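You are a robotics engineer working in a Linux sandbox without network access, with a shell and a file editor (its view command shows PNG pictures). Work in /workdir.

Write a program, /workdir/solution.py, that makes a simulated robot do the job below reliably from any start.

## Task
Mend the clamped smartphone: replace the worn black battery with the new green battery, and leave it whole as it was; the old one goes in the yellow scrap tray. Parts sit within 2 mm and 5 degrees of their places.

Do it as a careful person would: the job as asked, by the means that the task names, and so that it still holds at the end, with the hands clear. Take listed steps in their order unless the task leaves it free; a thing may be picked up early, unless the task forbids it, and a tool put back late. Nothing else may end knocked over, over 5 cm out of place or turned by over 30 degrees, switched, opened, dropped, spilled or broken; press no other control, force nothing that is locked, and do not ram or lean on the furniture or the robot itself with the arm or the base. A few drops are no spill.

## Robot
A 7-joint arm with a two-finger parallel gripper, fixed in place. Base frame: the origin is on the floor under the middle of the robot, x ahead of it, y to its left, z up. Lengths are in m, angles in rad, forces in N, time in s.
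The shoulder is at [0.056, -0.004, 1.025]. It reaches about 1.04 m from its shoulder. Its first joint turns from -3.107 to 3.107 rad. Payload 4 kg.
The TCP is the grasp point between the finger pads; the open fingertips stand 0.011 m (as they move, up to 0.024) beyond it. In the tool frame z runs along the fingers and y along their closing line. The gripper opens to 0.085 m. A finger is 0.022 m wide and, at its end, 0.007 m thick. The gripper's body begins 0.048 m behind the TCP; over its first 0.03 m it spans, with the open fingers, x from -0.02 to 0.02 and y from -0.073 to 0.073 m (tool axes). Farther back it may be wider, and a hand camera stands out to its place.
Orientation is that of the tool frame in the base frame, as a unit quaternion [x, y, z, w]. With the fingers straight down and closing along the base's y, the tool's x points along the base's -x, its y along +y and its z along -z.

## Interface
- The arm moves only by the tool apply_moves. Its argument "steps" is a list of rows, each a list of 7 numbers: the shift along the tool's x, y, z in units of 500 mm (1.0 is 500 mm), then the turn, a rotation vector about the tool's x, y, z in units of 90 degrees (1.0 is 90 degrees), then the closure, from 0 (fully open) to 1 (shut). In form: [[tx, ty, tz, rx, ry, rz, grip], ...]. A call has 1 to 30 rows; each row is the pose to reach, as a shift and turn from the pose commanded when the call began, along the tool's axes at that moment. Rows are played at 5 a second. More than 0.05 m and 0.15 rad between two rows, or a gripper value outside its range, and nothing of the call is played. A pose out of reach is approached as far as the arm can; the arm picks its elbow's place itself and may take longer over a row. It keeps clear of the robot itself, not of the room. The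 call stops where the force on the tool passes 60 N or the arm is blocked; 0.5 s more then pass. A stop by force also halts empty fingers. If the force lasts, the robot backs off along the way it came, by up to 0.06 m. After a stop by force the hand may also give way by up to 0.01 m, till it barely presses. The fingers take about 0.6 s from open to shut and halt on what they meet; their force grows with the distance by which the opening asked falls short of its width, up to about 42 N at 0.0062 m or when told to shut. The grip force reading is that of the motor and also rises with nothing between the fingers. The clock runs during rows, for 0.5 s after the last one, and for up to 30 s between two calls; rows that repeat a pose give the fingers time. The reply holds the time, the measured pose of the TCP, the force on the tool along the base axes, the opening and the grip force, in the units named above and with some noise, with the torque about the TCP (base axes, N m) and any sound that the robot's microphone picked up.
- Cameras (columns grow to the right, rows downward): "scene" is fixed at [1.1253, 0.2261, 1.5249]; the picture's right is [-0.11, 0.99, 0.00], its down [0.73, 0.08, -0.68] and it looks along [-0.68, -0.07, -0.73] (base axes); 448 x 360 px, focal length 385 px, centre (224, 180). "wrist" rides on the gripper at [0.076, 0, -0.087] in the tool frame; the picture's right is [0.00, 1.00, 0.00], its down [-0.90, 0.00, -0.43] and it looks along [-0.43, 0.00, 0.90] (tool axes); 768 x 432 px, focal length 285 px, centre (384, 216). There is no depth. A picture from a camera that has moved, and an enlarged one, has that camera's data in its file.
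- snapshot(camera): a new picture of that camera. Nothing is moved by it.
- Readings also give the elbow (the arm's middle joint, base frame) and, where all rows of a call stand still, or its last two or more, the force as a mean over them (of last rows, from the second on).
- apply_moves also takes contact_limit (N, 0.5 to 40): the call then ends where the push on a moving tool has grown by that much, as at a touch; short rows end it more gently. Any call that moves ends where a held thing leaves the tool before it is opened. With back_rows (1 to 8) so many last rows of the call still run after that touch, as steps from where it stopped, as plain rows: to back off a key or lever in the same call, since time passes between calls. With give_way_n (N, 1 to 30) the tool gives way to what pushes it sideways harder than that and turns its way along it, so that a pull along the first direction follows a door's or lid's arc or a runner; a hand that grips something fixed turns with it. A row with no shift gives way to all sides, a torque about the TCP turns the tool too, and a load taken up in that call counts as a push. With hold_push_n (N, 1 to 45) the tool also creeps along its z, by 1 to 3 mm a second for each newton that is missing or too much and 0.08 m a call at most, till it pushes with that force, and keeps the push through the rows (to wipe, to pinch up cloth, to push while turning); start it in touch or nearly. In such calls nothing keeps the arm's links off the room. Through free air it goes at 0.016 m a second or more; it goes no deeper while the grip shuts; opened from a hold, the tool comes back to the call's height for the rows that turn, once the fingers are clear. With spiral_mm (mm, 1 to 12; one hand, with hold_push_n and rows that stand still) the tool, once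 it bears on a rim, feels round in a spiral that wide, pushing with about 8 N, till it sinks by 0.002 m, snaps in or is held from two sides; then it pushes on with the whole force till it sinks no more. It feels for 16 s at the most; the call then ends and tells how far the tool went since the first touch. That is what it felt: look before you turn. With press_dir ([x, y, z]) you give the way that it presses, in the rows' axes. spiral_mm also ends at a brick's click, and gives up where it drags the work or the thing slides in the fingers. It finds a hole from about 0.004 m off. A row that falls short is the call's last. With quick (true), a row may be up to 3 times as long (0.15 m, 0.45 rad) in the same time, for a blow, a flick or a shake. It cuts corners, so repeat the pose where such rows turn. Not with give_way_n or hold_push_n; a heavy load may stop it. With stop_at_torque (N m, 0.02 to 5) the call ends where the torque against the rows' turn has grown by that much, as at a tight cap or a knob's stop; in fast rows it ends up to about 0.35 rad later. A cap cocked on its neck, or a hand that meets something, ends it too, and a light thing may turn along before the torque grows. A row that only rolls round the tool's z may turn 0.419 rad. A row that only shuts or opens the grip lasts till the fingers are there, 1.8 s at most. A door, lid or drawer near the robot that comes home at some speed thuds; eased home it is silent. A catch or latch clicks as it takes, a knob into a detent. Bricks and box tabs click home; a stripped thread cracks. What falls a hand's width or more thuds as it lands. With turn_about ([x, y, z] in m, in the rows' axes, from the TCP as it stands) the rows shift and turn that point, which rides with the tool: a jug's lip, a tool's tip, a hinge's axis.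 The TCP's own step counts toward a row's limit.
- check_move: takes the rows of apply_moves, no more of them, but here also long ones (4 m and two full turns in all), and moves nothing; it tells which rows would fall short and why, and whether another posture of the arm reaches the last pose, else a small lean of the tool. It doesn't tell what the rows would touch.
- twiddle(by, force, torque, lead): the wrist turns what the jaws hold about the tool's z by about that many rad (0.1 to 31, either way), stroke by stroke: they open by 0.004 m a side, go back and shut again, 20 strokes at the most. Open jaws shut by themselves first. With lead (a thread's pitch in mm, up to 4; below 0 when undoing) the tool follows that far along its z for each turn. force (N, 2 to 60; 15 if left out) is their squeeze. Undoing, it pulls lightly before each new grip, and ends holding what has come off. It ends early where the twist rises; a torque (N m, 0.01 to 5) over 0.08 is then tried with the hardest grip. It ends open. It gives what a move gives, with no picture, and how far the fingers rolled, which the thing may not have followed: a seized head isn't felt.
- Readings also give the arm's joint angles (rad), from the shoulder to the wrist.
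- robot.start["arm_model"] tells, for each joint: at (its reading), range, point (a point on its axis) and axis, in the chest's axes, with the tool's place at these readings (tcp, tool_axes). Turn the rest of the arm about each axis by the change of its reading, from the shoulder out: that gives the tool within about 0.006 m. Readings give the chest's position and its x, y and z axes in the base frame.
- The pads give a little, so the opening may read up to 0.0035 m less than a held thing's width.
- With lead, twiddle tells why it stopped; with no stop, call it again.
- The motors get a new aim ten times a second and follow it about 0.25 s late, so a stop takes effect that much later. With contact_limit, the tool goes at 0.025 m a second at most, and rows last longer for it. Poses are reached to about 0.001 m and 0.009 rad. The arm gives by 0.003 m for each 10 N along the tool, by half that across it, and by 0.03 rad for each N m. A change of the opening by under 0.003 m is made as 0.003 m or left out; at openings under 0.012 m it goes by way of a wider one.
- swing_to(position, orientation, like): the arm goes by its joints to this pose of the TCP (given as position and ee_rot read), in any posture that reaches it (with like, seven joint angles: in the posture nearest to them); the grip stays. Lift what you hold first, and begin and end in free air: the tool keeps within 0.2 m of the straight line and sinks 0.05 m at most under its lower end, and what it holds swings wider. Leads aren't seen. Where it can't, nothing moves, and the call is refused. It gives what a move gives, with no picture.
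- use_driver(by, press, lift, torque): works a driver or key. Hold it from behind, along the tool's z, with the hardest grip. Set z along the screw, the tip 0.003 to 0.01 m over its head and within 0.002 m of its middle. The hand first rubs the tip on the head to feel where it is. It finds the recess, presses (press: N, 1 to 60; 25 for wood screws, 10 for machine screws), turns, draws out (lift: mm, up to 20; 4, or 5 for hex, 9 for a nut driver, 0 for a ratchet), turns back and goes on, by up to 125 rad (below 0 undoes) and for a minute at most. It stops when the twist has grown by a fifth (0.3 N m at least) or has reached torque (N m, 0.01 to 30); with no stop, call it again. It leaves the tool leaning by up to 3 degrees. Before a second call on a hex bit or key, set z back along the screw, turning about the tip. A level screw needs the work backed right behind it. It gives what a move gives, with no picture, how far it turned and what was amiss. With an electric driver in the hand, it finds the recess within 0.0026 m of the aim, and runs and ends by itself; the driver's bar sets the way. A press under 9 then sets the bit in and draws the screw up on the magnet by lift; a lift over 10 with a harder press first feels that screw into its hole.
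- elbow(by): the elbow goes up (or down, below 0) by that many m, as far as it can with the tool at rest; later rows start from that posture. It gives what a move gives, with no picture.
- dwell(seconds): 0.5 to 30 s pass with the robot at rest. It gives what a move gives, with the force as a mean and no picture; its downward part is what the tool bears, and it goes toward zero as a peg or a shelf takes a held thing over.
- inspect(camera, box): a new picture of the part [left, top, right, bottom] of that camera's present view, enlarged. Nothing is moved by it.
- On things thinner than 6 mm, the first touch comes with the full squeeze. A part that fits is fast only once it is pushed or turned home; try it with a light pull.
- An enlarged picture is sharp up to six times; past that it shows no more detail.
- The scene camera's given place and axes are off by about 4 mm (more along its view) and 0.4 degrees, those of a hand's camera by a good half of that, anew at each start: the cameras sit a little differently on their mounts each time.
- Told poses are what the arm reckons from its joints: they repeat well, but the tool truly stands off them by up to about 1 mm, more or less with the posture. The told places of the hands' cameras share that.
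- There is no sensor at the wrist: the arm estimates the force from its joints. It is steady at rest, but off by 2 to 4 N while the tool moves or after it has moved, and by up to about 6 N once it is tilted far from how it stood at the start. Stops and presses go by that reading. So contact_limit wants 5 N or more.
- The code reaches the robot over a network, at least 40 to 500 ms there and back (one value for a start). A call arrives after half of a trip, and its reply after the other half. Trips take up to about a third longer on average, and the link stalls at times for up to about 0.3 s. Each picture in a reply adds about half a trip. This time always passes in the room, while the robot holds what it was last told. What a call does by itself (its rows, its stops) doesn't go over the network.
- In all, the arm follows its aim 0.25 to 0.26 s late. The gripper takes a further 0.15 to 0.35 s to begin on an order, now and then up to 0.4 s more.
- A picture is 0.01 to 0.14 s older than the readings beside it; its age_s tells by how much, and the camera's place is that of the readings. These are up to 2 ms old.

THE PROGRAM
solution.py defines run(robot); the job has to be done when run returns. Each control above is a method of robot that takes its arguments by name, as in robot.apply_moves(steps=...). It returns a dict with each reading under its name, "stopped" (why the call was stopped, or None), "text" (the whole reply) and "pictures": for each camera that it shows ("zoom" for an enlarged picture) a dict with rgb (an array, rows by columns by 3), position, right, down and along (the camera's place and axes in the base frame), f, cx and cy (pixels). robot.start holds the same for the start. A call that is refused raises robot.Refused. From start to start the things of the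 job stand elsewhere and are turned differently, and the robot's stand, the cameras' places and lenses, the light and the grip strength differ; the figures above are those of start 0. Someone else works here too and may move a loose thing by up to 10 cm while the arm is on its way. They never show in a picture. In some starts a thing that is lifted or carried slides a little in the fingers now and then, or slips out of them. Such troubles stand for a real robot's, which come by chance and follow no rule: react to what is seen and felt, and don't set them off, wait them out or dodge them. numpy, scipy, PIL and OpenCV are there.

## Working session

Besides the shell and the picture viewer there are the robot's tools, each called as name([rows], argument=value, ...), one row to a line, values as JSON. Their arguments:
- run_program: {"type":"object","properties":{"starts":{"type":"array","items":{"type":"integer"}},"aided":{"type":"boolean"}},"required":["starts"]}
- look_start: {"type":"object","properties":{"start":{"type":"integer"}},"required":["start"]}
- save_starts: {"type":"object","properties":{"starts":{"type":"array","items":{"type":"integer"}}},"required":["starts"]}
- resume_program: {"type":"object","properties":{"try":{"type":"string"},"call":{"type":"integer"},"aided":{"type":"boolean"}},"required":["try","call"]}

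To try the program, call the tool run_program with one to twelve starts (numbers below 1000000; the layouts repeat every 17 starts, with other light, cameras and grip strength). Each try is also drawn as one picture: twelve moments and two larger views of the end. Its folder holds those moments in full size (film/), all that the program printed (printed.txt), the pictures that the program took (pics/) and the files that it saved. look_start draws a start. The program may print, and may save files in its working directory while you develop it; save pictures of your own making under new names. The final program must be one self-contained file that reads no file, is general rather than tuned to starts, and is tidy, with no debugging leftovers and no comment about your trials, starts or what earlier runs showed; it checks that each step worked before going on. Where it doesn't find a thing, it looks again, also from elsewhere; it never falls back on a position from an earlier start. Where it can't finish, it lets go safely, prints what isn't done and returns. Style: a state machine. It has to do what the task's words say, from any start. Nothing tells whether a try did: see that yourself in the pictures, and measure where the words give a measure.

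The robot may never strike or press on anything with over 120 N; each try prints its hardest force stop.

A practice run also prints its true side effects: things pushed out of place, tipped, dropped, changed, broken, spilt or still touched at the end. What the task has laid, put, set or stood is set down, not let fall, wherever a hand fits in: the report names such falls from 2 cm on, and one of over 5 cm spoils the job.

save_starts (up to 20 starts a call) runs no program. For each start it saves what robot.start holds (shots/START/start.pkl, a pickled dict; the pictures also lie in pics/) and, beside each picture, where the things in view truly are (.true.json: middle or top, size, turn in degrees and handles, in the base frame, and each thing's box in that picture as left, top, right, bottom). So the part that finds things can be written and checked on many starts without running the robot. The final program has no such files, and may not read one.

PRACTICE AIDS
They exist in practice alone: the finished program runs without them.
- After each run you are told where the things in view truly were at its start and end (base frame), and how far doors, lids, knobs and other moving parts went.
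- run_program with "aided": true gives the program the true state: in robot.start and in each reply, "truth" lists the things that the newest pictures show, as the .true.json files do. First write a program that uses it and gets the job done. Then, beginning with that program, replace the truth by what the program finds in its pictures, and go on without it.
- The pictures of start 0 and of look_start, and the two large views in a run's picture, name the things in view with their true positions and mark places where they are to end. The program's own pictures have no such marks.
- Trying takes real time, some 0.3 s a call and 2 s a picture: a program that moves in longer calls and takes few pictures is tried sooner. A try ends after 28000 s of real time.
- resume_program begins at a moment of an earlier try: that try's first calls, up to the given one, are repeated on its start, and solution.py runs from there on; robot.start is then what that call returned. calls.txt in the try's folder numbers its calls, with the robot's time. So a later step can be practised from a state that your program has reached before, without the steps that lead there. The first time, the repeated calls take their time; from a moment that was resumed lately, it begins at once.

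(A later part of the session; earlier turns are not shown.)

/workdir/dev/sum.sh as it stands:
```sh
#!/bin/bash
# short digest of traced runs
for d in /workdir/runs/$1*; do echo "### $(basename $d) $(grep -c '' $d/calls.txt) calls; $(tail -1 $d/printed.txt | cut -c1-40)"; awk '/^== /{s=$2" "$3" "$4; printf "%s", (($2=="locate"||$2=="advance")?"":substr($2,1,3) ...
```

run_program(starts=[350,351,352], aided=true)

```text
start 350: the program ran to its end; ended at 549 s after 489 calls; force stops 0; side effects: none; picture: runs/044_start350/film.png
truly, at the start (base frame, m): new green battery middle [0.544, 0.313, 0.769], turned -48.0 degrees; phone back cover middle [0.456, 0.442, 0.797], turned -45.0 degrees; yellow scrap tray top [0.646, 0.248, 0.766], turned -43.0 degrees; scrap tray middle [0.646, 0.248, 0.772], turned -43.0 degrees; phone leaflet middle [0.803, 0.098, 0.829], turned -45.0 degrees
truly, at the end (base frame, m): new green battery middle [0.541, 0.316, 0.769], turned -43.0 degrees; battery connector middle [0.409, 0.466, 0.793], turned -45.0 degrees; phone back cover middle [0.322, 0.563, 0.773], turned -135.0 degrees; worn black battery middle [0.646, 0.249, 0.768], turned -42.0 degrees; yellow scrap tray top [0.646, 0.248, 0.766], turned -43.0 degrees; scrap tray middle [0.646, 0.248, 0.772], turned -43.0 degrees; battery tester switch middle [0.719, 0.578, 0.786], turned to -14.0 degrees (shut -14.0, open 14.0); tester charge key middle [0.692, 0.606, 0.786], slid to -0.0 (shut 0.0, open 0.001); phone leaflet middle [0.81, 0.092, 0.829], turned -46.0 degrees; UV lamp start key middle [0.909, 0.432, 0.842], slid to -0.0 (shut 0.0, open 0.001); white phone middle [0.456, 0.682, 0.764], turned 45.0 degrees; screen cloth middle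 [0.92, 0.28, 0.761], its own corners [[0.812, 0.278, 0.761], [0.919, 0.176, 0.761], [1.023, 0.28, 0.761], [0.916, 0.382, 0.761]], 100% lying open
truly, parts that move: tester charge key slides from 0 (shut) to 1 (open) mm: -0 at the start, -0 to -0 on the way, -0 at the end; battery tester switch turns from -14 (shut) to 14 (open) degrees: -14 at the start, -14 to -14 on the way, -14 at the end; warming plate switch turns from -14 (shut) to 14 (open) degrees: -14 at the start, -14 to -14 on the way, -14 at the end; tester contact lid turns from 0 (shut) to 105 (open) degrees: -0 at the start, -0 to -0 on the way, -0 at the end; UV lamp drawer slides from 0 (shut) to 165 (open) mm: 0 at the start, 0 to 0 on the way, 0 at the end; UV lamp start key slides from 0 (shut) to 1 (open) mm: -0 at the start, -0 to -0 on the way, -0 at the end; ultrasonic bath lid turns from 0 (shut) to 105 (open) degrees: -0 at the start, -0 to -0 on the way, -0 at the end
new battery: it lies face down
new battery: it lies face down
new battery: it lies face down
new battery: it lies face down
new battery: it lies face down
new battery: it lies face down
new battery: it lies face down
new battery: it lies face down
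new battery: it lies face down
new battery: it lies face down
new battery: it lies face down
new battery: it lies face down
new battery: it lies face down
new battery: it lies face down
new battery: it lies face down
new battery: it lies face down
new battery: it lies face down
Not done: the new battery is not pressed home in the phone.
Not done: the connector is not pressed home in the phone.
Not done: the coil plate is not pressed home in the phone.
Not done: the back cover is not pressed home in the phone.

start 351: the program ran to its end; ended at 591 s after 491 calls; force stops 0; side effects: none; picture: runs/044_start351/film.png
truly, at the start (base frame, m): new green battery middle [0.51, 0.291, 0.764], turned -49.0 degrees; phone back cover middle [0.421, 0.407, 0.797], turned -45.0 degrees; yellow scrap tray top [0.588, 0.202, 0.766], turned -45.0 degrees
truly, at the end (base frame, m): new green battery middle [0.51, 0.291, 0.764], turned -49.0 degrees; battery connector middle [0.374, 0.431, 0.793], turned -45.0 degrees; charging coil plate middle [0.211, 0.567, 0.77], turned -135.0 degrees; phone back cover middle [0.286, 0.528, 0.773], turned -135.0 degrees; worn black battery middle [0.587, 0.202, 0.768], turned -45.0 degrees; yellow scrap tray top [0.588, 0.202, 0.766], turned -45.0 degrees; scrap tray middle [0.588, 0.202, 0.772], turned -45.0 degrees; battery tester switch middle [0.684, 0.542, 0.786], turned to -14.0 degrees (shut -14.0, open 14.0); tester charge key middle [0.657, 0.571, 0.786], slid to -0.0 (shut 0.0, open 0.001); phone leaflet middle [0.767, 0.058, 0.829], turned -47.0 degrees; UV lamp start key middle [0.873, 0.397, 0.842], slid to -0.0 (shut 0.0, open 0.001); white phone middle [0.421, 0.647, 0.764], turned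 45.0 degrees; screen cloth middle [0.884, 0.245, 0.761], its own corners [[0.777, 0.243, 0.761], [0.884, 0.141, 0.761], [0.988, 0.245, 0.761], [0.881, 0.347, 0.761]], 100% lying open
truly, parts that move: tester charge key slides from 0 (shut) to 1 (open) mm: -0 at the start, -0 to -0 on the way, -0 at the end; battery tester switch turns from -14 (shut) to 14 (open) degrees: -14 at the start, -14 to -14 on the way, -14 at the end; warming plate switch turns from -14 (shut) to 14 (open) degrees: -14 at the start, -14 to -14 on the way, -14 at the end; warming plate dial turns from 0 (shut) to 180 (open) degrees: 0 at the start, 0 to 0 on the way, 0 at the end; tester contact lid turns from 0 (shut) to 105 (open) degrees: -0 at the start, -0 to -0 on the way, -0 at the end; UV lamp drawer slides from 0 (shut) to 165 (open) mm: 0 at the start, 0 to 0 on the way, 0 at the end; UV lamp start key slides from 0 (shut) to 1 (open) mm: -0 at the start, -0 to -0 on the way, -0 at the end; bit case lid turns from 0 (shut) to 120 (open) degrees: -0 at the start, -0 to -0 on the way, -0 at the end
new battery: it lies face down
new battery: it lies face down
new battery: it lies face down
new battery: it lies face down
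new battery: it lies face down
new battery: it lies face down
new battery: it lies face down
new battery: it lies face down
new battery: it lies face down
new battery: it lies face down
new battery: it lies face down
new battery: it lies face down
new battery: it lies face down
new battery: it lies face down
new battery: it lies face down
new battery: it lies face down
new battery: it lies face down
Not done: the new battery is not pressed home in the phone.
Not done: the connector is not pressed home in the phone.
Not done: the coil plate is not pressed home in the phone.
Not done: the back cover is not pressed home in the phone.

start 352: the program ran to its end; ended at 552 s after 493 calls; force stops 0; side effects: none; picture: runs/044_start352/film.png
truly, at the start (base frame, m): new green battery middle [0.649, 0.259, 0.769], turned -63.0 degrees; phone back cover middle [0.527, 0.371, 0.797], turned -45.0 degrees; yellow scrap tray top [0.704, 0.162, 0.766], turned -44.0 degrees
truly, at the end (base frame, m): new green battery middle [0.649, 0.259, 0.769], turned -63.0 degrees; battery connector middle [0.48, 0.396, 0.793], turned -45.0 degrees; charging coil plate middle [0.317, 0.533, 0.77], turned -135.0 degrees; phone back cover middle [0.393, 0.491, 0.773], turned -135.0 degrees; worn black battery middle [0.713, 0.17, 0.768], turned -54.0 degrees; yellow scrap tray top [0.704, 0.162, 0.766], turned -44.0 degrees; scrap tray middle [0.704, 0.162, 0.772], turned -44.0 degrees; battery tester switch middle [0.79, 0.507, 0.786], turned to -14.0 degrees (shut -14.0, open 14.0); tester charge key middle [0.763, 0.536, 0.786], slid to -0.0 (shut 0.0, open 0.001); phone leaflet middle [0.873, 0.028, 0.829], turned -45.0 degrees; UV lamp start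 key middle [0.979, 0.362, 0.842], slid to -0.0 (shut 0.0, open 0.001); screen cloth middle [0.99, 0.21, 0.761], its own corners [[0.883, 0.208, 0.761], [0.99, 0.106, 0.761], [1.094, 0.21, 0.761], [0.987, 0.312, 0.761]], 100% lying open; UV lamp drawer middle [0.98, 0.464, 0.78], slid to 0.0 (shut 0.0, open 0.165); battery tester middle [0.824, 0.619, 0.799], turned -45.0 degrees; UV curing lamp middle [1.004, 0.488, 0.812], turned -45.0 degrees
truly, parts that move: tester charge key slides from 0 (shut) to 1 (open) mm: -0 at the start, -0 to -0 on the way, -0 at the end; battery tester switch turns from -14 (shut) to 14 (open) degrees: -14 at the start, -14 to -14 on the way, -14 at the end; warming plate switch turns from -14 (shut) to 14 (open) degrees: -14 at the start, -14 to -14 on the way, -14 at the end; warming plate dial turns from 0 (shut) to 180 (open) degrees: 0 at the start, 0 to 0 on the way, 0 at the end; UV lamp drawer slides from 0 (shut) to 165 (open) mm: 0 at the start, 0 to 0 on the way, 0 at the end; UV lamp start key slides from 0 (shut) to 1 (open) mm: -0 at the start, -0 to -0 on the way, -0 at the end
worn battery: it slipped out of the fingers
new battery: it lies face down
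new battery: it lies face down
new battery: it lies face down
new battery: it lies face down
new battery: it lies face down
new battery: it lies face down
new battery: it lies face down
new battery: it lies face down
new battery: it lies face down
new battery: it lies face down
new battery: it lies face down
new battery: it lies face down
new battery: it lies face down
new battery: it lies face down
new battery: it lies face down
new battery: it lies face down
new battery: it lies face down
Not done: the new battery is not pressed home in the phone.
Not done: the connector is not pressed home in the phone.
Not done: the coil plate is not pressed home in the phone.
Not done: the back cover is not pressed home in the phone.
```

```bash
cd /workdir; dev/sum.sh 044 | cut -c1-330; awk '/TRAY OFF/{p=1} /== locate new/{p=0} p' runs/044_start350/trace.txt | grep -E "^==|^##|mv|plan|push|measured|MISHAP|lowered" | cut -c1-125 | awk '/mv/{ if (match($0,/\(([0-9.-]+) /,a) && a[1]<235) next} {print}' | head -90
```

```text
### 044_start350 489 calls; Not done: the back cover is not pressed 
surbc ASIDE grawb lifwb laywb grawb lifwb laywb {miss scrap} grawb lifwb laywb {miss scrap} grawb lifwb laywb [it lies face down] recnb [it lies face down] recnb [it lies face down] recnb [it lies face down] recnb [it lies face down] recnb [it lies face down] recnb [it lies face down] recnb [it lies face down] recnb [it lies fac
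### 044_start351 490 calls; Not done: the back cover is not pressed 
surbc ASIDE grawb lifwb laywb grawb lifwb laywb {miss scrap} grawb lifwb laywb grawb lifwb laywb [it lies face down] recnb [it lies face down] recnb [it lies face down] recnb [it lies face down] recnb [it lies face down] recnb [it lies face down] recnb [it lies face down] recnb [it lies face down] recnb [it lies face down] recnb
### 044_start352 493 calls; Not done: the back cover is not pressed 
surbc ASIDE grawb lifwb laywb grawb lifwb laywb {miss scrap} grawb lifwb laywb {miss scrap} {miss new} grawb lifwb laywb [it slipped out of the fingers] recwb [it lies face down] recnb [it lies face down] recnb [it lies face down] recnb [it lies face down] recnb [it lies face down] recnb [it lies face down] recnb [it lies face d
## TRAY OFF (-45, 0)
== lay worn battery t=211.3 call=170
  lowered gap 16.31
  lowered gap 53.06
== locate worn battery t=228.8 call=183 [ 0.3  1.  -0.3  1.1  0.3  1.1  1.8]
    mv (254.1 -53.5 94.7 | 0.1 0.1 0.2) e [-0.6 -0.1 -0.2] F [ 0 -1  1] w 85.1 gf 0
    mv (255.3 -3.2 95.1 | -0.1 0.1 0.2) e [0.3 0.1 0.1] F [ 0 -1  0] w 85.1 gf 0
  measured scrap tray (271.0 -2.6 -0.1 | -0.0 -0.0 2.2)
  measured worn battery (218.2 -1.5 15.2 | -1.5 -23.2 2.0)
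    mv (270.2 -52.2 95.7 | 0.1 0.1 0.2) e [-0.6  0.3  0.5] F [-1 -1  0] w 85.1 gf 0
    mv (271.7 -2.2 94.8 | -0.2 0.2 0.0) e [ 0.5  0.3 -0.2] F [-1  0 -1] w 85.1 gf 0
  measured scrap tray (271.0 -2.6 -0.1 | -0.0 -0.0 2.2)
  measured new battery (149.9 -29.2 4.0 | -11.0 -0.2 2.4)
== grasp worn battery t=256.6 call=214
  plan ('(214.7 -0.9 35.9 | -2.0 -0.0 2.4)', 44, np.float64(52.0), np.float64(4.32)) 0.8s
  lowered gap 0.54
== lift worn battery t=272.4 call=227
## TRAY OFF (0, 62)
== lay worn battery t=275.0 call=230
    mv (274.2 59.4 63.8 | 3.7 15.9 3.3) e [ 0.2 -0.2 -0.2] F [-1  1  0] w 43.9 gf 48
    mv (273.7 59.7 56.3 | 3.7 15.7 3.3) e [-0.2 -0.   1.1] F [0 0 1] w 43.9 gf 48
    mv (274.6 60.0 56.0 | 3.8 15.2 3.3) e [0.3 0.3 0.8] F [-1  1  0] w 43.9 gf 48
    mv (274.4 60.0 46.9 | 3.5 15.4 3.2) e [0.2 0.3 0. ] F [0 0 1] w 43.9 gf 48 stopped in row 8: the force on the tool change
    mv (274.4 60.0 46.8 | 3.5 15.5 3.4) e [0.1 0.2 0. ] F [0 0 0] w 43.9 gf 48 stopped in row 4: the force on the tool change
  lowered gap 13.80
    mv (274.0 60.0 55.2 | 3.2 15.5 2.9) e [-0.2  0.3 -0. ] F [1 1 0] w 43.9 gf 48
    mv (274.1 60.1 57.4 | 3.2 15.5 2.9) e [-0.1  0.4 -0. ] F [-1  0 -1] w 43.9 gf 48
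  lowered gap -2.15
== locate worn battery t=298.1 call=248 [ 0.3  1.2 -0.4  0.8  0.1  1.4  1.8]
    mv (269.8 9.7 94.7 | -0.0 0.1 0.0) e [-0.8  0.2 -0.2] F [ 0 -1  1] w 85.1 gf 0
    mv (270.8 60.0 94.4 | -0.1 0.1 -0.1) e [-0.2  0.5 -0.4] F [ 0 -1  0] w 85.1 gf 0
  measured scrap tray None
    mv (263.3 39.5 189.7 | 0.1 0.1 0.0) e [-0.5 -0.2 -0.2] F [ 1  0 -1] w 85.1 gf 0
    mv (270.8 -53.0 95.3 | 0.2 0.1 0.0) e [-0.1 -0.4  0.2] F [ 0 -1  1] w 85.1 gf 0
    mv (271.7 -2.0 94.8 | -0.0 0.1 -0.1) e [ 0.5  0.3 -0.2] F [-1 -1  0] w 85.1 gf 0
  measured scrap tray (270.9 -2.6 -0.0 | 0.0 0.0 2.2)
  measured worn battery (162.5 35.3 7.0 | -0.3 0.2 0.1)
    mv (270.7 -52.7 95.2 | 0.2 0.2 0.2) e [-0.1 -0.1  0.1] F [1 1 0] w 85.1 gf 0
    mv (270.8 -2.5 94.3 | -0.2 -0.3 0.0) e [-0.1  0.  -0.5] F [-1  0  0] w 85.1 gf 0
  measured scrap tray (270.8 -2.6 -0.0 | -0.0 0.0 2.2)
  measured new battery (149.7 -29.3 4.1 | -11.0 -0.2 2.5)
== grasp worn battery t=331.5 call=281
  plan ('(162.5 35.3 29.2 | 0.0 -0.0 0.1)', 44, np.float64(52.0), np.float64(4.39)) 0.4s
  lowered gap -0.01
== lift worn battery t=344.3 call=290
## TRAY OFF (-95, 20)
== lay worn battery t=346.9 call=293
  lowered gap 3.07
== locate worn battery t=360.2 call=303 [ 0.4  1.  -0.3  1.1  0.3  1.1  1.7]
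  measured scrap tray None
    mv (271.2 -51.3 94.0 | 0.0 0.3 -0.1) e [ 0.5  0.5 -0.7] F [-1 -1  0] w 85.1 gf 0
    mv (269.6 -2.3 94.5 | -0.3 0.0 -0.1) e [-0.7 -0.3 -0.4] F [ 0 -2 -1] w 85.1 gf 0
  measured scrap tray (271.2 -2.7 -0.0 | -0.0 0.0 2.1)
  measured worn battery (175.7 17.8 6.5 | 17.0 0.1 2.3)
    mv (270.7 -52.6 95.0 | 0.2 0.2 0.2) e [-0.4  0.  -0. ] F [0 0 0] w 85.1 gf 0
    mv (272.0 -2.2 94.1 | -0.1 -0.0 0.0) e [ 0.5  0.3 -0.6] F [ 0 -1 -1] w 85.1 gf 0
  measured scrap tray (271.1 -2.7 -0.1 | -0.0 0.0 2.1)
  measured new battery (149.9 -29.4 4.1 | -10.8 -0.3 2.5)
== grasp worn battery t=390.4 call=336
  plan ('(197.8 14.3 27.5 | 11.2 0.2 2.3)', 44, np.float64(52.0), np.float64(2.87)) 1.2s
  lowered gap 0.02
== lift worn battery t=402.5 call=344
== lay worn battery t=405.1 call=347
    mv (292.9 -1.0 52.9 | -4.1 -0.1 2.5) e [-0.  -0.2 -0.6] F [1 0 0] w 44.4 gf 48
    mv (293.0 -0.7 48.0 | -4.0 -0.2 2.5) e [0.  0.  0.3] F [ 1 -1 -1] w 44.4 gf 48
    mv (293.1 -0.7 47.7 | -5.0 0.8 2.5) e [ 0.4 -0.4  0. ] F [ 1  0 -1] w 44.4 gf 48
    mv (292.6 0.2 28.2 | -5.0 0.8 2.5) e [-0.1  0.5  0. ] F [ 1 -2  0] w 44.4 gf 48 stopped in row 12: the force on the tool 
  lowered gap 2.35
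    mv (292.6 0.2 28.2 | -5.0 0.8 2.5) e [-0.1  0.5  0. ] F [ 1 -1  0] w 52.0 gf 0
    mv (292.9 -0.0 48.6 | -5.0 0.8 2.5) e [0.1 0.2 0.3] F [ 0 -1 -1] w 52.0 gf 0
== locate worn battery t=417.4 call=356 [ 0.3  1.1 -0.3  0.8  0.3  1.4  1.9]
    mv (292.4 -0.5 95.0 | -5.0 0.8 2.5) e [-0.3 -0.2 -0. ] F [ 1  1 -1] w 52.0 gf 0
    mv (271.3 -52.8 94.6 | 0.3 -0.1 -0.1) e [ 0.2 -0.1 -0.3] F [ 0 -2 -1] w 84.9 gf 0
    mv (271.1 -3.0 94.2 | -0.0 0.1 0.0) e [-0.  -0.2 -0.6] F [0 0 0] w 84.9 gf 0
  measured scrap tray (271.1 -2.6 -0.1 | -0.0 0.0 2.1)
    mv (271.0 -52.5 96.0 | 0.3 -0.0 -0.1) e [-0.  -0.2 -0.2] F [ 0 -2  0] w 84.9 gf 0
    mv (271.5 -1.5 96.9 | 0.0 -0.0 0.0) e [0.3 0.5 0.4] F [ 0 -2  0] w 84.9 gf 0
  measured worn battery (271.0 -2.0 3.1 | -0.3 -0.2 2.9)
== advance worn battery t=428.8 call=369
```

View /workdir/runs/044_start350/film.png

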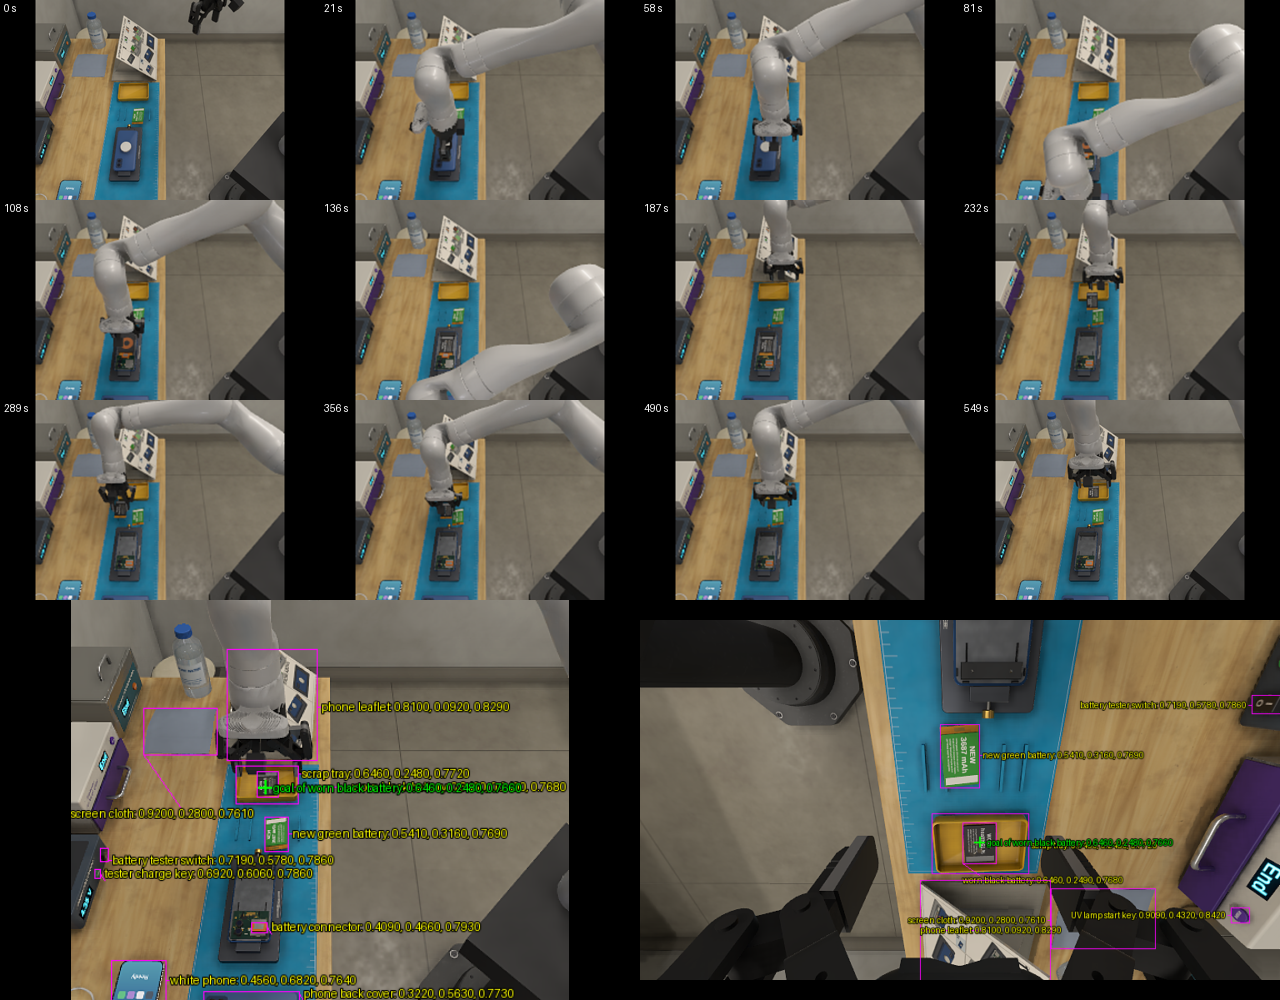

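```bash
cd /workdir; cat build.sh; wc -l src/*; cat src/f_job.py
```

```text
#!/bin/bash
cd /workdir; cat src/[a-f]_*.py > solution.py
if [ "$1" = trace ]; then cat dev/trace.py >> solution.py; fi
python -c "import ast;ast.parse(open('/workdir/solution.py').read())" && wc -l solution.py
   72 src/a_geometry.py
  125 src/b_models.py
  251 src/c_vision.py
  217 src/d_arm.py
  163 src/e_grasp.py
  510 src/f_job.py
 1338 total

# ---------------------------------------------------------------- the job

class State(Enum):
    SURVEY = auto()     # find the phone, calibrate the hand camera
    LOCATE = auto()     # look at the part of the present step; the step is done if it is where it belongs
    GRASP = auto()
    NUDGE = auto()      # push a hemmed-in part to where the fingers find room
    LIFT = auto()
    LAY = auto()        # set the part down on a rest or in the tray
    INSERT = auto()
    PRESS = auto()
    ADVANCE = auto()
    RECOVER = auto()
    GIVE_UP = auto()
    END = auto()


class Goal(Enum):
    ASIDE = 'taken off and laid aside'
    TRAY = 'put in the scrap tray'
    SEAT = 'pressed home in the phone'


# The last step looks at the tray once more, and takes the worn battery there if it had to wait.
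STEPS = ((COVER, Goal.ASIDE), (PLATE, Goal.ASIDE), (CONNECTOR, Goal.ASIDE), (WORN, Goal.TRAY),
         (FRESH, Goal.SEAT), (CONNECTOR, Goal.SEAT), (PLATE, Goal.SEAT), (COVER, Goal.SEAT), (WORN, Goal.TRAY))

LOOKS_PER_STEP = 16
FREE_HEIGHT = 95.0      # of the empty hand's TCP over the mat
LOW_THINGS = 20.0       # height up to which loose things may stand anywhere on the mat
CLEARANCE = 7.0         # under a carried part
MOST_SLANT = 0.3        # rad, of the hand when it sets a part down
PRESS_FORCE = 49.0      # N
TIP_CHANGES = (0, -0.5, 0.5, -1.0, 1.0)     # of the fingertips' height, from one try at a seated part to the next


@dataclass
class Progress:
    """What is known about the present step."""
    looks: int = 0
    mishaps: int = 0
    presses: int = 0
    bottomed: bool = False      # the part was felt to lie on the floor of its seat
    doubted: bool = False       # the last look before a grasp called it off
    failed_grasps: list = field(default_factory=list)


def station_under(cover):
    return flat(*cover[:2, 3], cover[2, 3] - COVER.seat[2], yaw_of(cover))


class Job:
    def __init__(self, robot):
        self.arm = Arm(robot)
        self.eyes = Eyes(robot, self.arm)
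        self.station = None
        self.places = {}        # where each thing was last seen or left
        self.seats = {}         # the pose of each seat in the phone, as seen from the grip on its part
        self.grip = None        # the held part's pose in the tool's frame
        self.steps = list(STEPS)
        self.confirmed = {}     # whether each step's part was at its goal at the last look
        self.now = Progress()

    @property
    def part(self):
        return self.steps[0][0]

    @property
    def goal(self):
        return self.steps[0][1]

    def run(self):
        state = State.SURVEY
        while state is not State.END:
            try:
                state = getattr(self, state.name.lower())()
            except Mishap as mishap:
                print(f'{self.part.name}: {mishap}')
                self.now.mishaps += 1
                state = State.RECOVER if self.now.mishaps < 2 * LOOKS_PER_STEP else State.END

    # -------- where things belong

    def over_mat(self, height):
        return self.station[2, 3] + height

    def seat(self, thing):
        return self.station @ pose(thing.seat)

    def in_seat(self, thing, place, distance=2.5):
        return alike(self.seat(thing), place, distance, 0.09)

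    def is_home(self):
        return self.arm.latched if self.part.snaps else self.now.bottomed

    def on_phone(self, thing, place):
        x, y, _ = apply(between(self.station, place), thing.corners()).T
        return x.min() < 90 and x.max() > -90 and y.min() < 40 and y.max() > -40

    def on_rest(self, thing, place):
        return any(alike(self.station @ flat(*rest), place, 8, 0.25) for rest in RESTS[thing])

    def in_tray(self, place):
        x, y, z = apply(between(self.places[TRAY], place), WORN.corners()).T
        return TRAY.patches[0].distance(x, y).max() < 0 and z.max() < TRAY.size[2]

    def at_goal(self, place):
        if self.goal is Goal.SEAT:
            return self.in_seat(self.part, place) and self.is_home()
        return self.in_tray(place) if self.goal is Goal.TRAY else self.on_rest(self.part, place)

    def fixture(self, points):
        """The height of the bare station under points."""
        return terrain(self.station, {})(points)

    def ground(self, without=None):
        """The terrain without a thing; by default, without the present part."""
        others = {thing: place for thing, place in self.places.items() if thing is not (without or self.part)}
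        return terrain(self.station, others)

    def may_wait(self):
        """A part that lies hemmed in beside the phone can be left for a later step, when there is more room."""
        needed = self.goal is Goal.SEAT or len(self.steps) == 1
        if needed or FRESH not in self.places or self.on_phone(self.part, self.places[self.part]):
            return False
        return self.goal is Goal.ASIDE or bool(plan_grasp(FRESH, self.places[FRESH], self.ground(FRESH), self.arm))

    # -------- looking

    def vantage(self, place, height, aside=0.0, turn=0.0):
        """The tool's pose over a place, or as near to it as the arm reaches."""
        tool = flat(*place[:2, 3], place[2, 3] + height, yaw_of(self.station)) @ pose((0, aside, 0), turn * UP) @ DOWN
        tool[2, 3] = max(tool[2, 3], self.over_mat(FREE_HEIGHT))
        while self.arm.overreach(tool) > -2:
            tool = moved(tool, 0.01 * (self.arm.shoulder - tool[:3, 3]) * (1, 1, 0))
        return tool

    def hover(self, tool):
        """Take the hand up, open it and bring it to a vantage."""
        if self.arm.aim[2, 3] < self.over_mat(FREE_HEIGHT) - 2:
            self.arm.shift(UP * (self.over_mat(FREE_HEIGHT) - self.arm.aim[2, 3]))
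        self.arm.opening = FULL_OPENING
        self.arm.move(tool)

    def spot(self, thing, centre, reach, heights):
        """A thing's rough pose from one wide view, or None."""
        centres = [np.r_[centre[:2], height] for height in heights]
        place, quality, _ = recognise(thing, [self.eyes.wide()], centres, reach, enough=SURE_FIT)
        return place if quality > ROUGH_FIT else None

    def measure(self, thing, near):
        """A thing's exact pose from two close views, if it lies near where it is expected."""
        for _ in range(2):
            views = []
            for aside in (-50, 0):
                self.hover(self.vantage(near, 90) @ pose((0, aside, 0)))
                views.append(self.eyes.close(thing, near, 18))
            place, quality, _ = recognise(thing, views, [near[:3, 3]], 20, [near])
            if quality < ROUGH_FIT or (quality > GOOD_FIT and alike(place, near, 10, np.pi)):
                break
            near = place
        if quality < GOOD_FIT:
            return None
        if (thing, Goal.SEAT) == self.steps[0] and face_down(thing, place, views[-1]):
            raise Mishap('it lies face down')
        resting = settled(thing, place, self.fixture)
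        if thing is not TRAY and alike(resting, place, 2.5, 0.04):
            place = fit(thing, resting, views, RESTING, 2).place
        if thing.symmetric and place[:3, 0] @ self.station[:3, 0] < 0:
            return place @ pose(turn=np.pi * UP)
        return place

    def find(self, thing):
        """Look for a thing where it was, then all over the station."""
        last = self.places.get(thing)
        place = None if last is None else self.measure(thing, last)
        heights = [self.over_mat(height) for height in ((0,) if thing is TRAY else (3, 28))]
        spots = [apply(self.station, (x, y, 0)) for y in (0, 90) for x in (200, 0, -200)]
        for spot in spots if last is None else [last[:3, 3], *spots]:
            if place is not None:
                break
            self.hover(self.vantage(flat(*spot[:2], self.over_mat(0)), (150, 190)[self.now.looks % 2]))
            rough = self.spot(thing, spot, 170, heights)
            place = None if rough is None else self.measure(thing, rough)
        if place is None:
            raise Mishap(f'no sight of the {thing.name}')
        self.places[thing] = place
        return place

    def check_neighbours(self, place):
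        """Look again at the loose things round a place; a fallen part may have shifted them."""
        for thing, last in self.places.items():
            near = np.linalg.norm((last - place)[:2, 3]) < (max(thing.size) + max(self.part.size)) / 2 + 20
            if near and thing is not self.part and not self.on_phone(thing, last):
                seen = self.measure(thing, last)
                self.places[thing] = last if seen is None else seen

    def still_lies_at(self, place):
        seen, quality, _ = fit(self.part, place, [self.eyes.close(self.part, place, 8)], RESTING, 2)
        return quality > GOOD_FIT and alike(seen, place, 2.5, 0.06)

    def see_held(self):
        """Measure how the part sits in the fingers. False if that isn't clear."""
        part = self.part
        view = self.eyes.close(part, self.arm.tool @ self.grip, 8)
        square = alike(self.square_grip(), self.grip, 1000, 0.06)
        slack = LOOSE if not square else HELD_BY_KNOB if part is COVER else HELD
        guesses = [view.tool @ pose((slide, 0, 0)) @ self.grip @ pose(turn=(0, pitch, 0))
                   for pitch, slide in product((0, -0.25, 0.25), (0, -6, 6, -12, 12))]
        place, quality, _ = best_fit(part, guesses, [view], slack, 0.7)
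        if quality > GOOD_FIT:
            self.grip = between(view.tool, place)
        return quality > GOOD_FIT

    def square_grip(self):
        return np.linalg.inv(plain_grasp(self.part, np.eye(4)).tool)

    def grip_suits_seat(self):
        square = self.square_grip()
        turn = np.abs(turn_of(square @ np.linalg.inv(self.grip)))
        x, _, z = np.abs(np.linalg.inv(self.grip) - np.linalg.inv(square))[:3, 3]
        return (x < self.part.leeway[0] and z < self.part.leeway[1]
                and turn[:2].max() < 0.06 and turn[2] < (0.6 if self.part is COVER else 0.06))

    def carry(self, end):
        """Take the tool with its part to `end`, only as high as the way there needs."""
        load = np.vstack([apply(self.grip, self.part.underside(3)), finger_points(self.arm.width)])
        ground, height = self.ground(), 0
        for tool in self.arm.path(self.arm.aim, end, 40):
            points = apply(tool, load)
            rise = (np.maximum(ground(points), self.over_mat(LOW_THINGS)) - points[:, 2]).max()
            height = max(height, tool[2, 3] + rise + CLEARANCE)
        self.arm.travel(end, height, stride=25)

    def tool_for(self, place):
        """The tool's pose when the held part touches down at `place`: not too slanted, but leaned if far out."""
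        slanted = place @ np.linalg.inv(self.grip)
        righting = np.cross(slanted[:3, 2], -UP) * max(0, 1 - MOST_SLANT / max(tilt_of(slanted), 1e-6))
        tool = pose(place[:3, 3], righting) @ moved(slanted, -place[:3, 3])
        tool = self.arm.leaned(tool)
        return moved(tool, UP * (place[2, 3] - apply(tool @ self.grip, self.part.corners())[:, 2].min()))

    # -------- states

    def survey(self):
        self.now.looks += 1
        for cover in self.search_phone():
            if self.calibrate(cover):
                self.places = {thing: self.seat(thing) for thing in (COVER, PLATE, CONNECTOR, WORN)}
                return State.LOCATE
        raise Mishap('no sight of the phone')

    def search_phone(self):
        """Rough poses of the cover: where the fixed camera shows something like it, then all over the bench."""
        arm = self.arm
        ahead = arm.shoulder + (450, 0, -240)
        likely = candidates(COVER, self.eyes.scene(), ahead, 650, 3)
        sweep = [arm.facing(bearing, 600, 0) for bearing in (0.7, 0.1, 1.3, -0.5, -1.1)]
        arm.straighten()
        for place in likely + sweep:
            tool = arm.facing(arm.bearing(place), min(560, np.linalg.norm(place[:2, 3] - arm.shoulder[:2])), -20)
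            arm.travel(tool, tool[2, 3])
            cover = self.spot(COVER, place[:3, 3], 200, ahead[2] + np.array([0, -50, 50]))
            if cover is not None:
                yield cover

    def calibrate(self, cover):
        """Fix the station and the camera's mount by five views of the cover and a touch on its knob."""
        arm, eyes = self.arm, self.eyes
        views, sightings = [], []
        for along, aside, height, turn in ((0, 0, 170, 0), (-20, -20, 85, ACROSS), (60, -20, 85, ACROSS),
                                           (20, -70, 85, 0), (10, 20, 85, 0)):
            self.station = station_under(cover)
            self.hover(self.vantage(cover @ pose((along, 0, 0)), height, aside, turn))
            views.append(eyes.close(COVER, cover, 14))
            guesses = [cover, *candidates(COVER, views[-1], cover[:3, 3], 25, 2)]
            sightings.append(best_fit(COVER, guesses, views[-1:], LOOSE))
            if sightings[-1].quality < GOOD_FIT:
                return False
            cover = sightings[0].place
        places, qualities, _ = zip(*sightings)
        cover, quality, mount = fit(COVER, self.seat(COVER), views, UPRIGHT, 8, MOUNT, places)
        if quality < 0.85 * np.mean(qualities):
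            return False
        knob = cover @ pose((COVER.hold[0], 0, COVER.size[2] + fingertip(0))) @ DOWN
        arm.opening = 0
        arm.move(moved(knob, UP * 18))
        arm.set_opening(0)
        gap = arm.lower(knob, 18)
        arm.shift(UP * 30)
        if abs(gap) > 15:
            return False
        cover, _, mount = fit(COVER, moved(cover, UP * gap), views, LEVEL, 8, MOUNT, places)
        self.station, eyes.mount = station_under(cover), mount
        return True

    def locate(self):
        part, goal = self.steps[0]
        self.now.looks += 1
        for thing in (TRAY, FRESH):
            if thing not in self.places or (thing is TRAY and goal is Goal.TRAY):
                self.find(thing)
        place = self.find(part)
        self.confirmed[part, goal] = self.at_goal(place)
        if self.confirmed[part, goal]:
            return State.ADVANCE
        if self.now.looks > LOOKS_PER_STEP:
            return State.GIVE_UP
        if goal is Goal.SEAT and self.in_seat(part, place):
            if self.now.presses % 3 < 2:
                return State.PRESS
            self.now.presses += 1
        if self.now.looks > 1:
            self.check_neighbours(place)
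        return State.GRASP

    def grasp(self):
        arm, part, place = self.arm, self.part, self.places[self.part]
        seated = self.in_seat(part, place)
        if seated:
            place = flat(*place[:2, 3], self.seat(part)[2, 3], yaw_of(self.station))
            grasp = plain_grasp(part, place)
            target = moved(grasp.tool, UP * TIP_CHANGES[len(self.now.failed_grasps) % len(TIP_CHANGES)])
        else:
            grasp = plan_grasp(part, place, self.ground(), arm, self.now.failed_grasps)
            if grasp is None:
                return State.NUDGE
            target = grasp.tool
        arm.opening = grasp.opening
        arm.travel(target @ pose((0, 0, -LOW_THINGS)), self.over_mat(FREE_HEIGHT - 15))
        arm.set_opening(grasp.opening)
        self.now.doubted = not (seated or self.now.doubted or self.still_lies_at(place))
        if self.now.doubted:
            raise Mishap('it no longer seems to lie where it was seen')
        self.now.failed_grasps.append(target)
        if arm.lower(moved(target, 0.5 * (arm.aim[:3, 3] - arm.tool[:3, 3])), 0) < 2.5:
            arm.level(target[2, 3])
        if arm.tool[2, 3] - target[2, 3] > 1.2:
            raise Mishap('the fingers came down on something')
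        arm.set_opening(grasp.span - 2)
        arm.set_opening(grasp.width - SQUEEZE)
        if not grasp.width - 1.8 < arm.width < grasp.span + 1.8:
            raise Mishap('the fingers did not close on it')
        arm.held_width = min(arm.width, grasp.width)
        self.grip = between(arm.tool, place)
        self.grip[1, 3] = between(grasp.tool, place)[1, 3]      # the fingers centre it
        if seated and part.seat not in self.seats:
            seen = self.see_held()
            self.seats[part.seat] = arm.tool @ self.grip if seen else self.seat(part)
        return State.LIFT

    def nudge(self):
        arm = self.arm
        push = plan_push(self.part, self.places[self.part], self.ground(), self.fixture, arm)
        self.now.failed_grasps.clear()
        if (push is None or push.score < 0) and self.may_wait():
            return State.ADVANCE
        if push is None:
            raise Mishap('the fingers find no room round it')
        arm.opening = push.opening
        arm.travel(moved(push.tool, UP * 20), self.over_mat(FREE_HEIGHT - 15))
        arm.set_opening(push.opening)
        if arm.lower(moved(push.tool, 0.5 * (arm.aim[:3, 3] - arm.tool[:3, 3])), 0) > 1.5:
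            raise Mishap('the fingers came down on something')
        arm.shift(push.way, stride=2, touch=True)
        arm.shift(-push.way / np.linalg.norm(push.way))
        arm.shift(UP * 30, stride=10)
        return State.LOCATE

    def lift(self):
        arm, start = self.arm, self.arm.aim
        give = 32 if self.in_seat(self.part, self.places[self.part]) else 7     # the arm yields about 0.6 mm/N
        while arm.tool[2, 3] - start[2, 3] < 4.5:
            if arm.aim[2, 3] - arm.tool[2, 3] > give:
                arm.move(start, stride=4)
                arm.release()
                raise Mishap('it does not come loose')
            arm.shift(UP * 6, stride=2)
        self.now.failed_grasps.clear()
        self.now.bottomed = arm.latched = False
        clear = self.see_held()
        if self.goal is Goal.SEAT and clear and self.grip_suits_seat():
            return State.INSERT
        return State.LAY

    def lay(self):
        """Set the part down in the tray or on the first free rest where nothing is in the way."""
        tray = [self.places[TRAY] @ pose((0, 0, TRAY_FLOOR))] if self.goal is Goal.TRAY else []
        for place in tray + self.free_rests()[:3]:
            if self.touch_down(place):
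                break
        else:
            self.arm.lower(moved(self.arm.aim, UP * -60), 0)
        return self.let_go(State.LOCATE)

    def free_rests(self):
        """The part's rests on which nothing else lies; those with room for the fingers come first."""
        def covered(points):
            return (ground(points) > np.maximum(self.fixture(points), points[:, 2] - 1)).any()

        def usable(place):
            tools = self.tool_for(place), plain_grasp(self.part, place).tool
            return all(map(self.arm.reaches, tools)) and not covered(apply(place, self.part.underside(3)))

        def cramped(place):
            fingers = apply(self.tool_for(place), finger_points(self.arm.width + RELEASE))
            return covered(fingers), covered(apply(place, self.part.underside(12)))

        ground = self.ground()
        places = [self.station @ flat(x, y, z, yaw + turn)      # askew only where the wrist's range asks for it
                  for turn in (0, -0.45, 0.45) for x, y, z, yaw in RESTS[self.part]]
        return sorted(filter(usable, places), key=cramped)

    def touch_down(self, place):
        """Carry the part to a place and lower it. If it lands too high, lift it again and give False."""
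        arm = self.arm
        self.carry(moved(self.tool_for(place), UP * (max(0, self.over_mat(LOW_THINGS) - place[2, 3]) + CLEARANCE)))
        self.see_held()
        tool, height = self.tool_for(place), arm.aim[2, 3]
        arm.move(moved(tool, UP * (height - tool[2, 3])))
        if arm.lower(tool, 8) < 4:
            return True
        arm.shift(UP * (height - arm.aim[2, 3]), stride=10)
        return False

    def let_go(self, then):
        self.places[self.part] = self.arm.tool @ self.grip
        self.arm.release()
        self.arm.shift(UP * 20, stride=10)
        return then

    def insert(self):
        arm, part = self.arm, self.part
        seat = self.seats.get(part.seat, self.seat(part))
        self.carry(moved(seat @ np.linalg.inv(self.grip), UP * 13))
        for offset in ((0, 0), (0, 0), (-0.8, 0), (0.8, 0), (0, 0.8), (0, -0.8)):
            if not self.see_held() or not self.grip_suits_seat():
                return State.LAY
            tool = seat @ pose((*offset, 0)) @ np.linalg.inv(self.grip)
            for gap in (11, 9, 7):
                arm.move(moved(tool, UP * gap), stride=1)
            if arm.lower(tool, 6) < 2.2:
                return self.let_go(State.PRESS)
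            arm.shift(UP * (tool[2, 3] + 11 - arm.aim[2, 3]), stride=4)
        return State.LAY

    def press(self):
        arm, part = self.arm, self.part
        self.now.presses += 1
        top = self.seat(part) @ pose((COVER.hold[0] if part is COVER else 0, 0, part.size[2] + fingertip(0))) @ DOWN
        arm.opening = 0
        arm.travel(moved(top, UP * 12), top[2, 3] + 12)
        arm.set_opening(0)
        if arm.lower(top, 6) > 3:
            raise Mishap('it stands too high to be pressed')
        while not self.is_home() and arm.force[2] < PRESS_FORCE and arm.tool[2, 3] - arm.aim[2, 3] < 36:
            arm.shift(np.r_[0.1 * arm.force[:2], -3], stride=1)
            self.now.bottomed = arm.force[2] > 18 and arm.tool[2, 3] < top[2, 3] + 0.45
        arm.move(top, stride=8)
        arm.shift(UP * 20)
        return State.LOCATE

    def advance(self):
        self.steps.pop(0)
        self.now, self.arm.latched = Progress(), False
        return State.LOCATE if self.steps else State.END

    def recover(self):
        """After a mishap: a part that is still held goes to a rest, an empty hand backs off."""
        carrying = self.arm.holding() and not self.in_seat(self.part, self.arm.tool @ self.grip)
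        if carrying and self.now.mishaps < LOOKS_PER_STEP:
            return State.LAY
        self.leave()
        if not self.places:
            return State.SURVEY if self.now.looks < 3 else State.END
        return State.LOCATE if self.now.looks <= LOOKS_PER_STEP else State.GIVE_UP

    def give_up(self):
        return State.ADVANCE if self.may_wait() else State.END

    def leave(self):
        """Set down what is held, and take the hand clear."""
        arm = self.arm
        if arm.holding():
            arm.lower(moved(arm.aim, UP * -60), 0)
        if arm.held_width:
            place = arm.tool @ self.grip
            self.places[self.part] = moved(place, UP * (self.ground()(place[None, :3, 3])[0] - place[2, 3]))
        if arm.opening < arm.width - 1 or arm.held_width:
            arm.release()
        arm.shift(UP * 30, stride=10)


def run(robot):
    job = Job(robot)
    try:
        job.run()
    except robot.Refused as refusal:
        print(f'The robot refused a call: {refusal}')
    try:
        job.leave()
        job.arm.shift(UP * 40)
    except (Mishap, robot.Refused) as trouble:
        print(f'The hand could not be taken clear: {trouble}')
    undone = [step for step in dict.fromkeys(job.steps) if not job.confirmed.get(step)]
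    for part, goal in undone:
        print(f'Not done: the {part.name} is not {goal.value}.')
    if not undone:
        print('Done: the new battery is in, the phone is whole, the worn battery is in the scrap tray.')
```

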